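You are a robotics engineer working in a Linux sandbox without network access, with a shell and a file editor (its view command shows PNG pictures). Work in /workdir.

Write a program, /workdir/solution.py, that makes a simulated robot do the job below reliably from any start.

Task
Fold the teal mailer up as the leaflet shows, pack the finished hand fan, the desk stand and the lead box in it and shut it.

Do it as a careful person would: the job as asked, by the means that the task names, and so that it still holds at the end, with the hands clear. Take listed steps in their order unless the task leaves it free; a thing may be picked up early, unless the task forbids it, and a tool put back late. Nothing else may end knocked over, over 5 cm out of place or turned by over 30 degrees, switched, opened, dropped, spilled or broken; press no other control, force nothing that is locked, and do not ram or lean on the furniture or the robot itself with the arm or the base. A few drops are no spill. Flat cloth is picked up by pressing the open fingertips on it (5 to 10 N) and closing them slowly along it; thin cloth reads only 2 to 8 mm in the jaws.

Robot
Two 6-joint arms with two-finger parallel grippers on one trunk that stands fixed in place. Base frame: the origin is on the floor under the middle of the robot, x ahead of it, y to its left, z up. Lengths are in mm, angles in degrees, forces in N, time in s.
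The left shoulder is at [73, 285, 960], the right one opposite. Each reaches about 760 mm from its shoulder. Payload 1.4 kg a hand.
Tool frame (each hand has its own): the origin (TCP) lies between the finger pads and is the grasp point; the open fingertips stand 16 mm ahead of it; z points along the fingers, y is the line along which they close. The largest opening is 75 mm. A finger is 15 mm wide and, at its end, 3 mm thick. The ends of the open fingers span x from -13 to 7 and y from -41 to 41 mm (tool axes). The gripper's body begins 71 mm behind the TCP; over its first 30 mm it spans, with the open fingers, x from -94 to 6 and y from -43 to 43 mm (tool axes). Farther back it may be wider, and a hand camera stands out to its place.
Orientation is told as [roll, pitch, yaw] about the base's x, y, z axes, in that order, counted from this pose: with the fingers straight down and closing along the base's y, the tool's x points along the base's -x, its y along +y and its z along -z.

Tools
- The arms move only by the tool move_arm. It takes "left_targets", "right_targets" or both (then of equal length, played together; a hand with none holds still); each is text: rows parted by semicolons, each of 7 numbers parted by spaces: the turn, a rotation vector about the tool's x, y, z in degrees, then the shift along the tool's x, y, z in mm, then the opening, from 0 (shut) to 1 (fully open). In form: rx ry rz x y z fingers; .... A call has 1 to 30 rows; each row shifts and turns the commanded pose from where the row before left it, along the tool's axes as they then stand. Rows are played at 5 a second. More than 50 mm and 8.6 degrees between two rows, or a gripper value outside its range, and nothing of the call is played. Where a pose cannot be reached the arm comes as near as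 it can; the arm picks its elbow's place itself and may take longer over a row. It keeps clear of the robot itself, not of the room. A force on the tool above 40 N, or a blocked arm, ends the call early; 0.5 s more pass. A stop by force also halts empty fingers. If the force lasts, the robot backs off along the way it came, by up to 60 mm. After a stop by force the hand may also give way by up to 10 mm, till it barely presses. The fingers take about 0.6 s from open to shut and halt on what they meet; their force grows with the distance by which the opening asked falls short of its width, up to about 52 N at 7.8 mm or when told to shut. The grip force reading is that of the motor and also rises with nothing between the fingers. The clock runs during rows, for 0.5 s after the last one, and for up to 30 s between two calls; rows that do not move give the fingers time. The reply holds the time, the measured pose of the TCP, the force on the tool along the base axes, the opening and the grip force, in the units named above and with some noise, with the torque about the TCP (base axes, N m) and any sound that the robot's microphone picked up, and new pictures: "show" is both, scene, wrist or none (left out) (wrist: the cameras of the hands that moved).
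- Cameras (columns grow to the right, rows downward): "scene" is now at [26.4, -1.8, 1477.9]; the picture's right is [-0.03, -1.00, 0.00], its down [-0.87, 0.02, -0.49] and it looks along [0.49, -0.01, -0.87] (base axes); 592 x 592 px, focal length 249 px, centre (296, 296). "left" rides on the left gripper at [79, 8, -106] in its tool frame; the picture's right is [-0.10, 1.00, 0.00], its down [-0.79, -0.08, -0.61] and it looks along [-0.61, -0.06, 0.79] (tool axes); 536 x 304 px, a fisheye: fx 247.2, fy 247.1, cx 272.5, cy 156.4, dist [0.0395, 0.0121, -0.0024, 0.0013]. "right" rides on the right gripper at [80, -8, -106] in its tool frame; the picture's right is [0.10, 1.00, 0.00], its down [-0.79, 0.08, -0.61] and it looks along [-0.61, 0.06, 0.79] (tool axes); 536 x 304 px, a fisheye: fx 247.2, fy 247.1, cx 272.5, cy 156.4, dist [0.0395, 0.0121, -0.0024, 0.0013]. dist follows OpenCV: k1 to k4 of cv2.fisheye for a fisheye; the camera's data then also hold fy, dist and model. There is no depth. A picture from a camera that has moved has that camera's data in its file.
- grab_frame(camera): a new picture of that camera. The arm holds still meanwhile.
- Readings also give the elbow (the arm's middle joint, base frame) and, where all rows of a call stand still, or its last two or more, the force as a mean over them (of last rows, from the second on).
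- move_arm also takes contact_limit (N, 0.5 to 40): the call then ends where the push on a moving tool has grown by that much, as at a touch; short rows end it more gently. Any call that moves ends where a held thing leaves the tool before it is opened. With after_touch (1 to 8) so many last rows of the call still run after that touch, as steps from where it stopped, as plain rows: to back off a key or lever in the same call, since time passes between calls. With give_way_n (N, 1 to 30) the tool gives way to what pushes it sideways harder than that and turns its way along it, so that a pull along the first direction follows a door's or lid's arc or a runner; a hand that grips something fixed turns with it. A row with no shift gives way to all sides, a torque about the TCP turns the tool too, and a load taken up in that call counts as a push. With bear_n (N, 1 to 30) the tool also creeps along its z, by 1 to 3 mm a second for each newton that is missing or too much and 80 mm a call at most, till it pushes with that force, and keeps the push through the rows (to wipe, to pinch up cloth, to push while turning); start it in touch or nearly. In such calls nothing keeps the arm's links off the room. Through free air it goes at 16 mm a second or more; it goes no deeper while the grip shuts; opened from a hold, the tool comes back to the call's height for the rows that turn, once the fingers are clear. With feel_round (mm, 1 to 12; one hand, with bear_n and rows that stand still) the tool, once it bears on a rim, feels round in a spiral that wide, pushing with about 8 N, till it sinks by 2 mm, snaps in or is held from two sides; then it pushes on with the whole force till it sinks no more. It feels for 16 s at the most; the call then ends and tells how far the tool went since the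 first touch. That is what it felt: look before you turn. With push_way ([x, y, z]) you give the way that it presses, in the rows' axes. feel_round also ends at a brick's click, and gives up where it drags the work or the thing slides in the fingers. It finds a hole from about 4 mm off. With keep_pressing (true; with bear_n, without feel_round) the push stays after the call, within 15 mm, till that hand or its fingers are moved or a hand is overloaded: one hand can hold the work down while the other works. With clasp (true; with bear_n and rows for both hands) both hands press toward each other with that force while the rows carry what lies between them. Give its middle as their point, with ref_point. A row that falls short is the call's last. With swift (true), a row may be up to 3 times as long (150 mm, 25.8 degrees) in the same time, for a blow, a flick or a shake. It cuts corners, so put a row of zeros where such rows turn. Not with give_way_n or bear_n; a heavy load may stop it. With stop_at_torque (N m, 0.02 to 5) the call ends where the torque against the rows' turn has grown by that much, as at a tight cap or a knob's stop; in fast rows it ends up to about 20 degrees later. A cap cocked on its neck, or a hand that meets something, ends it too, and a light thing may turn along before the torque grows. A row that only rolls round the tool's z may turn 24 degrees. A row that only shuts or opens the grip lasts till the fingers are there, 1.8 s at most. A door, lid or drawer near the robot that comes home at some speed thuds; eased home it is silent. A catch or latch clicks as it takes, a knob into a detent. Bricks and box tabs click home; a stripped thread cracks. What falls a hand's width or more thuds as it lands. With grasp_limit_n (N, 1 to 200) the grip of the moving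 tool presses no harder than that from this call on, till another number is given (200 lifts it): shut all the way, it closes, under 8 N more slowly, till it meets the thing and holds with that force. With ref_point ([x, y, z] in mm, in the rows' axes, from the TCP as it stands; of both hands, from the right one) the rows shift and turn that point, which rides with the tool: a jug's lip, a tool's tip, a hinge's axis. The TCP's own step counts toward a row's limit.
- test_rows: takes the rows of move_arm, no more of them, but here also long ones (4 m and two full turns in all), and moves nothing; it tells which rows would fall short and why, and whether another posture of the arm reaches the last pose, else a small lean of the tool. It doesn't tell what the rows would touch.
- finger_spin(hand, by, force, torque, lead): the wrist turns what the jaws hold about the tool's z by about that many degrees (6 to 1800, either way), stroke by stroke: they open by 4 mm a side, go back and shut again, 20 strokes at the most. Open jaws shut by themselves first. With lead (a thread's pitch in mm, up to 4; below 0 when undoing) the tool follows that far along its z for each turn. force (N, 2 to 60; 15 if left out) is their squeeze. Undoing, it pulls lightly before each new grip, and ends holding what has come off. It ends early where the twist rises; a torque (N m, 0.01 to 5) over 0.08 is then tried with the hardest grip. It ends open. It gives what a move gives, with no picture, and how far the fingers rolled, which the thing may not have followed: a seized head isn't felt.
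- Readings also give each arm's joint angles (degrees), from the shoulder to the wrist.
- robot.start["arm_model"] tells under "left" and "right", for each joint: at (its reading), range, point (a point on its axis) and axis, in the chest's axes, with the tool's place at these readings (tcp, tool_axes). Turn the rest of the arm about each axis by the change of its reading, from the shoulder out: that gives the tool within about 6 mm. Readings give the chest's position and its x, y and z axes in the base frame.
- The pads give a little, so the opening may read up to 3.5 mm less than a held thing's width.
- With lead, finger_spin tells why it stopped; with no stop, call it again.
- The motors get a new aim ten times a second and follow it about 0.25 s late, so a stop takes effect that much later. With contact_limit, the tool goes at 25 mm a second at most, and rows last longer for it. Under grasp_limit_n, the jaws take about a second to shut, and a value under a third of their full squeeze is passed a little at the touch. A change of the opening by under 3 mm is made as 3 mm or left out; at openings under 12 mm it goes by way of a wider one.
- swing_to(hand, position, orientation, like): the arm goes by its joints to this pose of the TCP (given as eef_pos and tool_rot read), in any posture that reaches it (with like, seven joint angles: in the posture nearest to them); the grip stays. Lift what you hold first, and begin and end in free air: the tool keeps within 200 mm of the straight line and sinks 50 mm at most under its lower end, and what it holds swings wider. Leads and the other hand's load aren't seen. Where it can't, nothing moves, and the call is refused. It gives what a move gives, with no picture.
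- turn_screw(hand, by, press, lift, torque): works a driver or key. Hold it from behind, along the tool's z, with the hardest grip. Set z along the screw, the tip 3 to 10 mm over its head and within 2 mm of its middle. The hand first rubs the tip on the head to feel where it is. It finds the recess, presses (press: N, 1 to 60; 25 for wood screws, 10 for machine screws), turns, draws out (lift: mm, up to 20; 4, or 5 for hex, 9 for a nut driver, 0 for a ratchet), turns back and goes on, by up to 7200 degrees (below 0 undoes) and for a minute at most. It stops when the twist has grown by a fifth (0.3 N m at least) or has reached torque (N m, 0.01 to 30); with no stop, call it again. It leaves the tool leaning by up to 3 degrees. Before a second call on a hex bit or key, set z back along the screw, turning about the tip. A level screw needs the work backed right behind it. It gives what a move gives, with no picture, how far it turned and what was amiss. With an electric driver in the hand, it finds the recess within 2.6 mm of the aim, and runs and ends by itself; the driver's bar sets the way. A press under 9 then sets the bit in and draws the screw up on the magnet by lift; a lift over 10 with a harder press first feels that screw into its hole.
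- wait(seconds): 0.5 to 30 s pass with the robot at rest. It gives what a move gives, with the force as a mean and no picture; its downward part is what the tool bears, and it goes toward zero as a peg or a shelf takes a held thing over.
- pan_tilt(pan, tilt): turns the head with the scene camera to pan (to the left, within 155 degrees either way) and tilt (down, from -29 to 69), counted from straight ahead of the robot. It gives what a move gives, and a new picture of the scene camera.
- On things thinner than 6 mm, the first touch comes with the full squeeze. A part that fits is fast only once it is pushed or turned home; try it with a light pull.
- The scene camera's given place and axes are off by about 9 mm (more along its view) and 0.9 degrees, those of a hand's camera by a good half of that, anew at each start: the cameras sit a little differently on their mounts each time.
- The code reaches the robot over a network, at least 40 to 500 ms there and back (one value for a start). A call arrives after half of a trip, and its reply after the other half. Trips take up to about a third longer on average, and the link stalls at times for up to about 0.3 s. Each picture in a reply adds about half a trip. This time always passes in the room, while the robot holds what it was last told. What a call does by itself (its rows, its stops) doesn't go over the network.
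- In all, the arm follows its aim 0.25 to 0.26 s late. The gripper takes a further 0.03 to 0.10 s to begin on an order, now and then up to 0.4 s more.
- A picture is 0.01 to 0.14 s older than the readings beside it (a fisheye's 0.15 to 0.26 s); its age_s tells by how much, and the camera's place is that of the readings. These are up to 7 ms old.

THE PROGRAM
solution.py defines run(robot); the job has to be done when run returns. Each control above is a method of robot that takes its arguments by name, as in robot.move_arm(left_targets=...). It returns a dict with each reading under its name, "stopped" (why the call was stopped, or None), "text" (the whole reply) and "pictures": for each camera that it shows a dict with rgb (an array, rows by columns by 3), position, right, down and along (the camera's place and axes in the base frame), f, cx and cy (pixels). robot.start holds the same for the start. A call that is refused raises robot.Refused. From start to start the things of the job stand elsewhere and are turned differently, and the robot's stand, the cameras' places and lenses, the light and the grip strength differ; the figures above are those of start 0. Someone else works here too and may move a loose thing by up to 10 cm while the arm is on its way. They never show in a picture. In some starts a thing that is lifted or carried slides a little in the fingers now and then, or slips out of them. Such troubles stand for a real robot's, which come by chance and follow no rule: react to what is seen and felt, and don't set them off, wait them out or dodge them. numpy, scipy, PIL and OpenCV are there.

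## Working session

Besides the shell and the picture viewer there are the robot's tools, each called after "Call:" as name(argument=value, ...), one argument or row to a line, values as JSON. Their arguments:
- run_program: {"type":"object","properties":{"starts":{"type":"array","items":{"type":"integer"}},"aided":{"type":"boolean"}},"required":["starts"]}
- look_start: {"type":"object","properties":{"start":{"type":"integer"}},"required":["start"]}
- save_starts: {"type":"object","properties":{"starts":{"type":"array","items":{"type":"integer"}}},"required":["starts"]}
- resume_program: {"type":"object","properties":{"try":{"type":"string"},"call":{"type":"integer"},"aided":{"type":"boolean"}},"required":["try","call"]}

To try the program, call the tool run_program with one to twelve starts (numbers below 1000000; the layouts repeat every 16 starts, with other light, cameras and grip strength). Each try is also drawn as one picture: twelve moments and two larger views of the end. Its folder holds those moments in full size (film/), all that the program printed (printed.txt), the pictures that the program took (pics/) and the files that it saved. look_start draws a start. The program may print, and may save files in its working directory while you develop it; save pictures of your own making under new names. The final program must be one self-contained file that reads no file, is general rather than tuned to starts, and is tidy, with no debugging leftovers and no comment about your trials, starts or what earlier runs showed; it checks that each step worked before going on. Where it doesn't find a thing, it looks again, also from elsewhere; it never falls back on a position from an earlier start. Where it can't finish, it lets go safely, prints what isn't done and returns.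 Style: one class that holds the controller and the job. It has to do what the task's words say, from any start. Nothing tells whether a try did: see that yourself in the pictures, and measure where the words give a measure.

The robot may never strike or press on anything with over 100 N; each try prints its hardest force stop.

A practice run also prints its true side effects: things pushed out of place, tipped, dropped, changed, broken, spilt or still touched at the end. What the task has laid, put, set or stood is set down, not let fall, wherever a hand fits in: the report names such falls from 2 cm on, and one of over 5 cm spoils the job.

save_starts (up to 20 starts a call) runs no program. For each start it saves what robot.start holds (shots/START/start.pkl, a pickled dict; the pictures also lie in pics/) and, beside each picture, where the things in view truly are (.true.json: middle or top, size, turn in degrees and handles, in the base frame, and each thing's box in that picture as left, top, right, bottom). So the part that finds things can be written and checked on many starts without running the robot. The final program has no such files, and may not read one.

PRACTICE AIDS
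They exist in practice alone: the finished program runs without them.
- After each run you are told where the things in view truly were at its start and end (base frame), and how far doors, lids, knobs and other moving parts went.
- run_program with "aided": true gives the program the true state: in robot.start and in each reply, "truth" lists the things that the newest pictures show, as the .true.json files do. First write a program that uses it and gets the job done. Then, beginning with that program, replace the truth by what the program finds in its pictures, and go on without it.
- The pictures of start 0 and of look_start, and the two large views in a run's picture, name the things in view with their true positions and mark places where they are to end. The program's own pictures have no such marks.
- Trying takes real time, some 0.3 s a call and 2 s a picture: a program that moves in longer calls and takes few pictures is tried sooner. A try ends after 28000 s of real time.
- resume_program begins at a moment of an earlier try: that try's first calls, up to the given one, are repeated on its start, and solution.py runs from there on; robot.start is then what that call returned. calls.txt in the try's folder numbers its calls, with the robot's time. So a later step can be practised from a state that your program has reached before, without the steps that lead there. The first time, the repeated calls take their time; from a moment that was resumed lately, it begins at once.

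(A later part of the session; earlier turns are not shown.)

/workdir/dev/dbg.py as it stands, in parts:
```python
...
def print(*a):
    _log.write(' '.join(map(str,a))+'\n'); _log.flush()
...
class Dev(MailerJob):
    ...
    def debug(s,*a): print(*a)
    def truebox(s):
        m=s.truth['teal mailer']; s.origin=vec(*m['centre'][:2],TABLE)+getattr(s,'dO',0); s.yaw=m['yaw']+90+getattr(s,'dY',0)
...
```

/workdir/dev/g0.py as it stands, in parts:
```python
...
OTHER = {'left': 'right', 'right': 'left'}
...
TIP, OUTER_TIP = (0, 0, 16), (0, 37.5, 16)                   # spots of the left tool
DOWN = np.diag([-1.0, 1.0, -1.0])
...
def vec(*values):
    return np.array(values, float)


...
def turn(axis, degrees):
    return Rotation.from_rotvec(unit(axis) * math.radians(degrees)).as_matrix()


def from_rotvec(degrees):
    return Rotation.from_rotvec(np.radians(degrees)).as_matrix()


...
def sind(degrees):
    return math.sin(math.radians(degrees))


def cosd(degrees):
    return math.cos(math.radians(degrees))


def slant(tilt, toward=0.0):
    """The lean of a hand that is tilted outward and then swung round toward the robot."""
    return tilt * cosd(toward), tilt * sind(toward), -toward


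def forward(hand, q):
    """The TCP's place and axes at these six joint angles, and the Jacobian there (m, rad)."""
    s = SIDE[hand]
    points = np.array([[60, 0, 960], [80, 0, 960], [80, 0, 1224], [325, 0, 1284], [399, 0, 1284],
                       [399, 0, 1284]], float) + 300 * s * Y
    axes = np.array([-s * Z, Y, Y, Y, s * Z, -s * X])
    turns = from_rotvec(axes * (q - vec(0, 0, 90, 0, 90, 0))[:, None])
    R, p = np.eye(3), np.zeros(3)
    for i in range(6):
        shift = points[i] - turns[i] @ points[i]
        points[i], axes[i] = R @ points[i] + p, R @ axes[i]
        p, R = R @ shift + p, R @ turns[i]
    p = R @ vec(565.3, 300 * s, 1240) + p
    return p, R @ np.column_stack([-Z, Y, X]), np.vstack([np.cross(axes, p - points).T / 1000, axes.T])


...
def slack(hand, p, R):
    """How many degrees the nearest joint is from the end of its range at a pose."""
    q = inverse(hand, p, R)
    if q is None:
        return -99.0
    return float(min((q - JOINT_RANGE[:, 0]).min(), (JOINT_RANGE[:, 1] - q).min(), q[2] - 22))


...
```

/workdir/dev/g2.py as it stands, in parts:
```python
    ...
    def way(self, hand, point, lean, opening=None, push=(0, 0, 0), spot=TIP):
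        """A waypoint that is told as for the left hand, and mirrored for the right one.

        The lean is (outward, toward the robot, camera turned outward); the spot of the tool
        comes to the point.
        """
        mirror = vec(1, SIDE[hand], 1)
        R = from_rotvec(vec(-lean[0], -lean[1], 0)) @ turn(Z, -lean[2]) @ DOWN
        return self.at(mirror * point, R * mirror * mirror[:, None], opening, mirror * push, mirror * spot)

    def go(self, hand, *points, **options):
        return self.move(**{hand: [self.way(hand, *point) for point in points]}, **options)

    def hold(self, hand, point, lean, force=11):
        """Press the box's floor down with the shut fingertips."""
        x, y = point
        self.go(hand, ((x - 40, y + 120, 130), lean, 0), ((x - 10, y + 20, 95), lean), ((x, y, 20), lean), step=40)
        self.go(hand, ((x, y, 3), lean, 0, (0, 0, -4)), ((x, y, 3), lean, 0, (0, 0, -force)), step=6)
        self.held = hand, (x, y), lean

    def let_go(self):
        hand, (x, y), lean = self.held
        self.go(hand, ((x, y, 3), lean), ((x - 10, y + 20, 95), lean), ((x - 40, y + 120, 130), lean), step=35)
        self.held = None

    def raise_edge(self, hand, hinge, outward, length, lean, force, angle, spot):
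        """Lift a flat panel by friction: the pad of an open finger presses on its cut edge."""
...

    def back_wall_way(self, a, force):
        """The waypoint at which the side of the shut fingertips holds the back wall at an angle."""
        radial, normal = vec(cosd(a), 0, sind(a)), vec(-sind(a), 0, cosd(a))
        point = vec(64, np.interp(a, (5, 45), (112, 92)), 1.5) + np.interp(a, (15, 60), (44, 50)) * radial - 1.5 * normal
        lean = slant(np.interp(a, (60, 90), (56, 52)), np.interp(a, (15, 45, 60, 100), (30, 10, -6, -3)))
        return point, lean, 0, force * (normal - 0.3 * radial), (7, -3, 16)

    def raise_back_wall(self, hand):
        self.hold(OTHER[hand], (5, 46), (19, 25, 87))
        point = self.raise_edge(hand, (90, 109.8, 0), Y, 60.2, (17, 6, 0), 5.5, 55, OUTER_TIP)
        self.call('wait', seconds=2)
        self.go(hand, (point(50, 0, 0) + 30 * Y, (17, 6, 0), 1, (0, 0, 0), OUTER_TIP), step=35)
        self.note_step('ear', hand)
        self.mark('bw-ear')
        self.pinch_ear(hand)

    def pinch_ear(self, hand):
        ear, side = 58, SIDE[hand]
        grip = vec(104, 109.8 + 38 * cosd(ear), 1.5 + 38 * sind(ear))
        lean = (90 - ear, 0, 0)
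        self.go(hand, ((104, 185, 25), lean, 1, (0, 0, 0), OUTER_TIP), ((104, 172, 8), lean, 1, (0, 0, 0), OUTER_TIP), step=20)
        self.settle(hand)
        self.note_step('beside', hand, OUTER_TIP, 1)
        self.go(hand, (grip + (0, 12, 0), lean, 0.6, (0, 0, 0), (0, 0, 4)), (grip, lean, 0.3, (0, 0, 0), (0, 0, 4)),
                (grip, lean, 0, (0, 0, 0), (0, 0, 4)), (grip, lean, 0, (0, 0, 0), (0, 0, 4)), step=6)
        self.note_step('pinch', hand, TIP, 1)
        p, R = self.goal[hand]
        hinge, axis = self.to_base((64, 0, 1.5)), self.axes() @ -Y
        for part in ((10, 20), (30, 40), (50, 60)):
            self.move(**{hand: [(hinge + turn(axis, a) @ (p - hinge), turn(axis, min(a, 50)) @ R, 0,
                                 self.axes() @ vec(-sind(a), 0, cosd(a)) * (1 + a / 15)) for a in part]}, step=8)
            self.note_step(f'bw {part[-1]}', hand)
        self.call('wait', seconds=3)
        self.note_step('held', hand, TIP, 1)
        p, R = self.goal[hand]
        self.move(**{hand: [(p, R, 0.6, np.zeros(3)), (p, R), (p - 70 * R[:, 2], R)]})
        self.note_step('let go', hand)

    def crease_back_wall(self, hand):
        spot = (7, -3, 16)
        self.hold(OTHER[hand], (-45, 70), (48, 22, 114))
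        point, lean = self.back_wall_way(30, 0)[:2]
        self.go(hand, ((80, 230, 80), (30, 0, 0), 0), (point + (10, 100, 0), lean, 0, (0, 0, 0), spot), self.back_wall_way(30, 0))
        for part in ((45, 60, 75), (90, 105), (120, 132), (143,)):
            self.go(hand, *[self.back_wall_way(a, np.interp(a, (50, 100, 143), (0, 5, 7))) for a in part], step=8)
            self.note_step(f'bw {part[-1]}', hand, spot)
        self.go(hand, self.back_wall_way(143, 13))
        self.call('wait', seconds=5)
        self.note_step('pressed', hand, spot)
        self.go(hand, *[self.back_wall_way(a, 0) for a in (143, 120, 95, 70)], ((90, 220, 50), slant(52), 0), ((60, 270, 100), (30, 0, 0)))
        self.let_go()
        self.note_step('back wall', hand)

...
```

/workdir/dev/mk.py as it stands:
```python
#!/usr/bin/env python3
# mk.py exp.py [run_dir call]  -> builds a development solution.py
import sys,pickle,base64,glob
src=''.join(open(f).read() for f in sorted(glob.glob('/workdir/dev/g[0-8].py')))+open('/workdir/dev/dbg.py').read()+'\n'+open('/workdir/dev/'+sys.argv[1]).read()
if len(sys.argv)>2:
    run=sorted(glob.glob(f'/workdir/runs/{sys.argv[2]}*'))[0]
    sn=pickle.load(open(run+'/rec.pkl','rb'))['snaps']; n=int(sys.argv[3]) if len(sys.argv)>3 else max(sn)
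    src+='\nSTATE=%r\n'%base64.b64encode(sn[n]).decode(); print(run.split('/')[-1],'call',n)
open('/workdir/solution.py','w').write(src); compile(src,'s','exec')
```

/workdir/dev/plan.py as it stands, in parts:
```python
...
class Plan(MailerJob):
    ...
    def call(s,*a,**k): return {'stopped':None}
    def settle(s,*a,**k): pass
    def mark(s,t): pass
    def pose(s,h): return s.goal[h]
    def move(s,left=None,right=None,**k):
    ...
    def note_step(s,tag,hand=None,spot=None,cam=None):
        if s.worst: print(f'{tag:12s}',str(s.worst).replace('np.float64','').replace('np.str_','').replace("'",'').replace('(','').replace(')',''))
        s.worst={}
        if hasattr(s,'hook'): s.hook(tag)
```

```bash
cd /workdir
python3 - <<'E'
s=open('dev/g0.py').read()
s=s.replace('''def forward(hand, q):''','''def leaning(out, near=0.0, yaw=0.0):
    """The left tool's axes when it leans outward and toward the robot, with its camera turned outward."""
    return from_rotvec(vec(-out, -near, 0)) @ turn(Z, -yaw) @ DOWN


def forward(hand, q):''')
open('dev/g0.py','w').write(s)
s=open('dev/g2.py').read()
s=s.replace("R = from_rotvec(vec(-lean[0], -lean[1], 0)) @ turn(Z, -lean[2]) @ DOWN","R = lean if np.ndim(lean) == 2 else leaning(*lean)")
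a=s.index('    def back_wall_way'); b=s.index('    def crease_back_wall')
s=s[:a]+'''    def back_wall_way(self, a, force):
        """The waypoint at which the side of the shut fingertips holds the back wall at an angle."""
        radial, normal = vec(cosd(a), 0, sind(a)), vec(-sind(a), 0, cosd(a))
        point = vec(64, 88, 1.5) + np.interp(a, (90, 140), (74, 66)) * radial - 1.5 * normal
        lean = slant(np.interp(a, (60, 90), (56, 52)), np.interp(a, (30, 70, 100), (8, -2, -3)))
        return point, lean, 0, force * (normal - 0.3 * radial), (7, -3, 16)

    def raise_back_wall(self, hand):
        self.hold(OTHER[hand], (5, 46), (19, 25, 87))

        def lean(out, near):
            return turn(X, -out) @ turn(Y, -near) @ DOWN

        near = next(n for n in range(0, 46, 3) if slack(hand, *self.way(hand, (198, 128, 40), lean(17, n), 1, (0, 0, 0), OUTER_TIP)[:2]) > 8)
        self.debug('near', near)
        point = self.raise_edge(hand, (198, 101.7, 0), Y, 56.3, lean(17, near), 5.5, 55, OUTER_TIP)
        self.call('wait', seconds=2)
        wing = 58
        R = lean(90 - wing, near)
        grip, pads = vec(200, 101.7 + 36 * cosd(wing), 1.5 + 36 * sind(wing)), (0, 0, 4)
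        self.go(hand, (point(45) + 28 * Y, lean(17, near), 1, (0, 0, 0), OUTER_TIP), ((200, 172, 22), R, 1, (0, 0, 0), OUTER_TIP),
                ((200, 162, 8), R, 1, (0, 0, 0), OUTER_TIP), step=15)
        self.note_step('beside', hand, OUTER_TIP)
        self.go(hand, (grip + 12 * Y, R, 0.6, (0, 0, 0), pads), (grip, R, 0.3, (0, 0, 0), pads),
                (grip, R, 0, (0, 0, 0), pads), (grip, R, 0, (0, 0, 0), pads), step=6)
        self.note_step('pinch', hand)

        def way(a, opening, force, back=0):
            T = turn(Y, -a)
            return vec(64, 0, 1.5) + T @ (grip - back * R[:, 2] - vec(64, 0, 1.5)), T @ R, opening, force * T[:, 2], pads

        top = min(80, 88 - near)
        for part in np.split(np.linspace(0, top, 10)[1:], 3):
            self.go(hand, *[way(a, 0, 0.5 + a / 35) for a in part], step=12)
            self.note_step(f'bw {part[-1]:.0f}', hand)
        self.call('wait', seconds=4)
        self.go(hand, *[way(a, 0, 0) for a in np.linspace(top, 0.7 * top - 15, 4)], step=20)
        self.note_step('back', hand)
        self.go(hand, way(0.7 * top - 15, 0.5, 0), way(0.7 * top - 15, 0.5, 0), way(0.7 * top - 15, 0.5, 0, 60), ((60, 230, 130), (30, 0, 0)))
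        self.let_go()
        self.note_step('let go', hand)

'''+s[b:]
s=s.replace("self.go(hand, ((80, 230, 80), (30, 0, 0), 0), (point + (10, 100, 0), lean, 0, (0, 0, 0), spot), self.back_wall_way(30, 0))","self.go(hand, ((80, 230, 80), (30, 0, 0), 0), (point + (0, 100, 0), lean, 0, (0, 0, 0), spot), self.back_wall_way(15, 0))\n        self.note_step('under', hand, spot)").replace("point, lean = self.back_wall_way(30, 0)[:2]","point, lean = self.back_wall_way(15, 0)[:2]").replace("((45, 60, 75), (90, 105), (120, 132), (143,))","((30, 45), (60, 75), (90, 105), (120, 132), (143,))").replace("np.interp(a, (50, 100, 143), (0, 5, 7))","np.interp(a, (30, 100, 143), (0, 4, 5))").replace("self.back_wall_way(143, 13)","self.back_wall_way(143, 10)").replace("((90, 220, 50), slant(52), 0)","((90, 220, 70), slant(52), 0)")
open('dev/g2.py','w').write(s)
s=open('dev/plan.py').read()
s=s.replace("    def mark(s,t): pass","    def mark(s,t): pass\n    def debug(s,*a): print(*a)")
open('dev/plan.py','w').write(s)
E
cat > dev/t.py <<'E'
exec(open('/workdir/dev/plan.py').read())
for b in ((393,-56,0),(315,40,0)):
  s=Plan(b); 
  s.skip=('base','bw','lbe','rbe','lid','tf','llw','rlw');s.raise_back_wall('left')
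s=Plan((393,-56,0)); s.skip=('base','bw','lbe','rbe','lid','tf','llw','rlw');s.crease_back_wall('left')
E
timeout 550 python3 dev/t.py | cut -c1-150
```

```text
near 21
edge         {arms: 120, -, f+, slack: 20, l, -125, 458, 195, deck: 98, f+, r, box: 45.2, f+, fw, r, 5, -46, 3, low: 43, r}
raised 30    {arms: 120, -, f+, slack: 27, l, 198, 114, 39, deck: 260, fore, l, box: 60, f+, -, l, 198, 121, 15, low: 48, l}
raised 55    {arms: 116, cam, f-root, slack: 20, l, 198, 98, 57, deck: 263, fore, l, box: 60, f+, -, l, 198, 111, 43, low: 75, l}
beside       {arms: 120, -, f+, slack: 30, l, 198, 133, 50, deck: 270, fore, l, box: 60, f+, -, l, 198, 133, 50, low: 43, l}
pinch        {arms: 120, -, f+, slack: 38, l, 204, 114, 22, deck: 265, fore, l, box: 60, f+, -, l, 204, 126, 22, low: 45, l}
bw 22        {arms: 120, -, f+, slack: 53, l, 200, 114, 40, deck: 243, cam, l, box: 60, f+, -, l, 200, 114, 40, low: 74, l}
bw 45        {arms: 120, -, f+, slack: 38, l, 148, 114, 115, deck: 162, l4, l, box: 54.3, cam, low, l, 148, 114, 115, low: 57, l}
bw 67        {arms: 104, plate, f-root, slack: -5, l, 99, 114, 138, deck: 66, l4, l, box: 27.4, cam, lwt, l, 99, 114, 138, low: 30, l}
back         {arms: 104, plate, f-root, slack: -5, l, 99, 114, 138, deck: 66, l4, l, box: 27.4, cam, lwt, l, 99, 114, 138, low: 30, l}
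let go       {arms: 120, -, f+, slack: 28, l, 60, 230, 130, deck: 115, l4, r, box: 45.2, f+, fw, r, 5, -46, 3, low: 43, r}
near 0
edge         {arms: 120, -, f+, slack: 16, l, 198, 134, 100, deck: 52, motor, r, box: 45.2, f+, fw, r, 5, -46, 3, low: 33, l}
raised 30    {arms: 120, -, f+, slack: 27, l, 198, 114, 39, deck: 235, cam, l, box: 60, f+, -, l, 198, 121, 15, low: 38, l}
raised 55    {arms: 120, -, f+, slack: 24, l, 198, 102, 54, deck: 237, cam, l, box: 60, f+, -, l, 198, 111, 43, low: 65, l}
beside       {arms: 120, -, f+, slack: 25, l, 198, 133, 50, deck: 237, cam, l, box: 60, f+, -, l, 198, 133, 50, low: 34, l}
pinch        {arms: 120, -, f+, slack: 34, l, 200, 126, 21, deck: 237, cam, l, box: 60, f+, -, l, 200, 126, 21, low: 36, l}
bw 27        {arms: 120, -, f+, slack: 50, l, 195, 114, 42, deck: 174, cam, l, box: 60, f+, -, l, 195, 114, 42, low: 74, l}
bw 53        {arms: 120, -, f+, slack: 32, l, 128, 114, 122, deck: 116, cam, l, box: 60, f+, -, l, 162, 114, 97, low: 99, l}
bw 80        {arms: 93, plate, m5, slack: -4, l, 67, 114, 138, deck: 59, l4, l, box: 51.3, cam, liw, l, 67, 114, 138, low: 54, l}
back         {arms: 93, plate, m5, slack: -4, l, 67, 114, 138, deck: 59, l4, l, box: 51.3, cam, liw, l, 67, 114, 138, low: 54, l}
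let go       {arms: 120, -, f+, slack: 28, l, 60, 230, 130, deck: 52, motor, r, box: 45.2, f+, fw, r, 5, -46, 3, low: 43, r}
under        {arms: 120, -, f+, slack: -7, r, -85, -189, 130, deck: 38, l4, r, box: 7.5, f+, fw, r, -45, -70, 3, low: 20, r}
bw 45        {arms: 120, -, f+, slack: 36, l, 124, 90, 50, deck: 230, cam, l, box: 60, f+, -, l, 135, 90, 34, low: 43, l}
bw 75        {arms: 120, -, f+, slack: 34, l, 109, 89, 62, deck: 211, cam, l, box: 60, f+, -, l, 109, 89, 62, low: 70, l}
bw 105       {arms: 120, -, f+, slack: 38, l, 72, 89, 73, deck: 175, cam, l, box: 60, f+, -, l, 72, 89, 73, low: 83, l}
bw 132       {arms: 120, -, f+, slack: 38, l, 37, 89, 59, deck: 147, cam, l, box: 49.5, f+, low, l, 27, 89, 50, low: 64, l}
bw 143       {arms: 120, -, f+, slack: 38, l, 19, 89, 40, deck: 139, cam, l, box: 40.2, f+, low, l, 19, 89, 40, low: 54, l}
pressed      {arms: 120, -, f+, slack: 38, l, 19, 89, 40, deck: 139, cam, l, box: 40.2, f+, low, l, 19, 89, 40, low: 54, l}
back wall    {arms: 120, -, f+, slack: -7, r, -85, -189, 130, deck: 38, l4, r, box: 7.5, f+, fw, r, -45, -70, 3, low: 20, r}
```

```bash
cd /workdir && python3 - <<'E'
s=open('dev/g2.py').read()
s=s.replace("((x - 40, y + 120, 130), lean, 0), ((x - 10, y + 20, 95), lean), ((x, y, 20), lean), step=40)","((x, y + 40, 100), lean, 0), ((x, y, 18), lean), step=40)")
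s=s.replace("((x, y, 3), lean), ((x - 10, y + 20, 95), lean), ((x - 40, y + 120, 130), lean), step=35)","((x, y, 3), lean), ((x, y + 40, 100), lean), step=35)")
s=s.replace("top = min(80, 88 - near)","top = next(a for a in range(80, 30, -2) if slack(hand, *self.way(hand, *way(a, 0, 0))[:2]) > 5)")
open('dev/g2.py','w').write(s)
E
timeout 550 python3 dev/t.py | cut -c1-150 | grep -E "^(edge|back|under|let|bw [5678])"; cat > dev/e12.py <<'E'
def exp(s):
    s.raise_back_wall('left'); s.truebox(); s.mark('bw1')
    s.crease_back_wall('left'); s.truebox(); s.mark('bw2')
E
python3 dev/mk.py e12.py 017 34
```

```text
edge         {arms: 120, -, f+, slack: 20, l, -125, 458, 195, deck: 98, f+, r, box: 45.2, f+, fw, r, 5, -46, 3, low: 43, r}
bw 60        {arms: 108, plate, f-root, slack: 9, l, 115, 114, 133, deck: 95, l4, l, box: 36.5, cam, low, l, 115, 114, 133, low: 39, l}
back         {arms: 108, plate, f-root, slack: 9, l, 115, 114, 133, deck: 95, l4, l, box: 36.5, cam, low, l, 115, 114, 133, low: 39, l}
let go       {arms: 120, -, f+, slack: 28, l, 60, 230, 130, deck: 115, l4, r, box: 45.2, f+, fw, r, 5, -46, 3, low: 43, r}
edge         {arms: 120, -, f+, slack: 16, l, 198, 134, 100, deck: 52, motor, r, box: 45.2, f+, fw, r, 5, -46, 3, low: 33, l}
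bw 51        {arms: 120, -, f+, slack: 35, l, 134, 114, 119, deck: 121, cam, l, box: 60, f+, -, l, 165, 114, 94, low: 103, l}
bw 76        {arms: 97, plate, m5, slack: 5, l, 77, 114, 138, deck: 73, cam, l, box: 59.0, cam, liw, l, 77, 114, 138, low: 62, l}
back         {arms: 97, plate, m5, slack: 5, l, 77, 114, 138, deck: 73, cam, l, box: 59.0, cam, liw, l, 77, 114, 138, low: 62, l}
let go       {arms: 120, -, f+, slack: 28, l, 60, 230, 130, deck: 52, motor, r, box: 45.2, f+, fw, r, 5, -46, 3, low: 43, r}
under        {arms: 120, -, f+, slack: 14, r, -45, -83, 45, deck: 38, l4, r, box: 7.5, f+, fw, r, -45, -70, 3, low: 20, r}
bw 75        {arms: 120, -, f+, slack: 34, l, 109, 89, 62, deck: 211, cam, l, box: 60, f+, -, l, 109, 89, 62, low: 70, l}
back wall    {arms: 120, -, f+, slack: 14, r, -45, -83, 35, deck: 38, l4, r, box: 7.5, f+, fw, r, -45, -70, 3, low: 20, r}
017_start0 call 34
```

Call:
resume_program(
  try="017_start0",
  call=34,
  aided=true,
)

```text
start 0: the program ran to its end; ended at 62 s after 3 calls; force stops 1, the hardest at 40 N; side effects: fan box is still touched; picture: runs/023_start0/film.png
truly, at the start (base frame, mm): teal mailer middle [402.0, -107.0, 741.0], turned -88.0 degrees; finished hand fan middle [641.0, 224.0, 762.0], turned 95.0 degrees; teal mailer inside top [406.0, -107.0, 743.0], turned -88.0 degrees; desk stand middle [478.0, -407.0, 753.0], turned -51.0 degrees; lead box middle [575.0, -397.0, 751.0], turned 175.0 degrees; teal mailer left front ear middle [303.0, 29.0, 741.0], turned to -0.0 degrees (shut 90.0, open 0.0); teal mailer front wall middle [306.0, -109.0, 741.0], turned to 0.0 degrees (shut 90.0, open 0.0); teal mailer left outer wall middle [398.0, 39.0, 741.0], turned to 0.0 degrees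 (shut 90.0, open 0.0); teal mailer left wall top middle [397.0, 75.0, 741.0], turned to 0.0 degrees (shut 90.0, open 0.0); teal mailer left inner wall middle [396.0, 110.0, 741.0], turned to 0.0 degrees (shut 90.0, open 0.0); teal mailer left back ear middle [493.0, 35.0, 741.0], turned to 0.0 degrees (shut 90.0, open 0.0); folded orange t-shirt middle [510.0, -624.0, 769.0], turned -89.0 degrees; teal mailer right front ear middle [311.0, -248.0, 741.0], turned to -0.0 degrees (shut 90.0, open 0.0); folded orange t-shirt middle [516.0, -632.0, 749.0], turned -91.0 degrees; teal mailer back wall middle [499.0, -104.0, 741.0], turned to -0.0 degrees (shut 90.0, open 0.0); teal mailer right outer wall middle [406.0, -253.0, 741.0], turned to 0.0 degrees (shut 90.0, open 0.0)
truly, at the end (base frame, mm): teal mailer middle [392.0, -56.0, 741.0], turned -89.0 degrees; finished hand fan middle [641.0, 224.0, 762.0], turned 95.0 degrees; lead box middle [575.0, -397.0, 751.0], turned 175.0 degrees; teal mailer left lid wing middle [582.0, 75.0, 742.0], turned to 0.0 degrees (shut 90.0, open 0.0); teal mailer left back ear middle [484.0, 85.0, 742.0], turned to 0.0 degrees (shut 90.0, open 0.0); teal mailer right outer wall middle [396.0, -202.0, 742.0], turned to 0.0 degrees (shut 90.0, open 0.0); teal mailer front wall middle [296.0, -58.0, 742.0], turned to 0.0 degrees (shut 90.0, open 0.0); teal mailer back wall middle [489.0, -54.0, 741.0], turned to 0.0 degrees (shut 90.0, open 0.0); teal mailer right front ear middle [300.0, -197.0, 742.0], turned to 0.0 degrees (shut 90.0, open 0.0); teal mailer right wall top middle [397.0, -238.0, 742.0], turned to 0.4 degrees (shut 90.0, open 0.0); teal mailer right back ear middle [491.0, -193.0, 742.0], turned to 0.0 degrees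 (shut 90.0, open 0.0); teal mailer lid middle [584.0, -52.0, 742.0], turned to -0.0 degrees (shut 90.0, open 0.0); teal mailer right inner wall middle [397.0, -273.0, 742.0], turned to -0.0 degrees (shut 90.0, open 0.0); teal mailer tuck flap middle [675.0, -50.0, 742.0], turned to -0.0 degrees (shut 90.0, open 0.0); teal mailer left outer wall middle [389.0, 90.0, 742.0], turned to 0.0 degrees (shut 90.0, open 0.0); teal mailer left wall top middle [388.0, 126.0, 742.0], turned to 0.6 degrees (shut 90.0, open 0.0)
truly, parts that move: teal mailer left front ear turns from 90 (shut) to 0 (open) degrees: -0 at the start, -0 to -0 on the way, 0 at the end; teal mailer front wall turns from 90 (shut) to 0 (open) degrees: 0 at the start, 0 to 0 on the way, 0 at the end; teal mailer left outer wall turns from 90 (shut) to 0 (open) degrees: 0 at the start, 0 to 0 on the way, 0 at the end; teal mailer left wall top turns from 90 (shut) to 0 (open) degrees: 0 at the start, 0 to 0.6 on the way, 0.6 at the end; teal mailer left inner wall turns from 90 (shut) to 0 (open) degrees: 0 at the start, 0 to 0 on the way, -0 at the end; teal mailer left back ear turns from 90 (shut) to 0 (open) degrees: 0 at the start, 0 to 0 on the way, 0 at the end; teal mailer right front ear turns from 90 (shut) to 0 (open) degrees: -0 at the start, -0 to -0 on the way, 0 at the end; teal mailer back wall turns from 90 (shut) to 0 (open) degrees: -0 at the start, -0 to -0 on the way, 0 at the end
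```

```bash
cd /workdir; cat runs/023*/log.txt | cut -c1-260
```

```text
near 21
  # 37 move_arm ['stopped in row 15 (left hand): the force on the tool passed its limit at 40 N (the readings are from after the stop); the commanded pose is now the measured one']
EXC RuntimeError('stop') ['run:682', 'exp:688', 'raise_back_wall:571', 'raise_edge:522', 'go:501', 'move:247', 'play:279', 'call:655']
== MARK end call 37 t 61.5
```

```bash
cd /workdir && ls dev runs | head -100 && wc -l dev/*.py
```

```text
dev:
base.py
cl.py
ctl.py
dbg.py
e1.py
e10.py
e11.py
e12.py
e13.py
e2.py
e3.py
e4.py
e5.py
e6.py
e7.py
e8.py
e9.py
fit0.py
fit1.py
fitk.py
fitk2.py
fits.pkl
g0.py
g1.py
g2.py
geo.py
kin.py
layouts.pkl
mk.py
mk.sh
plan.py
sheet.py
sim.py
summ.py
t.py
t_ik.py
tips.py
vis.py

runs:
002_start4
003_start4
004_start4
005_start4
006_start4
007_start15
007_start4
008_start15
009_start0
009_start10
009_start15
009_start5
010_start15
011_start15
012_start15
013_start4
014_start4
015_start4
016_start0
017_start0
018_start0
019_start0
020_start0
021_start0
022_start0
023_start0
   49 dev/base.py
   45 dev/cl.py
   84 dev/ctl.py
   53 dev/dbg.py
   24 dev/e1.py
    5 dev/e10.py
   12 dev/e11.py
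    3 dev/e12.py
   15 dev/e13.py
   13 dev/e2.py
   15 dev/e3.py
   27 dev/e4.py
   25 dev/e5.py
   15 dev/e6.py
   23 dev/e7.py
   22 dev/e8.py
   20 dev/e9.py
   78 dev/fit0.py
   37 dev/fit1.py
   21 dev/fitk.py
   14 dev/fitk2.py
  154 dev/g0.py
  332 dev/g1.py
  146 dev/g2.py
   16 dev/geo.py
   23 dev/kin.py
    9 dev/mk.py
   37 dev/plan.py
   23 dev/sheet.py
  104 dev/sim.py
   12 dev/summ.py
    5 dev/t.py
   10 dev/t_ik.py
   17 dev/tips.py
   23 dev/vis.py
 1511 total
```

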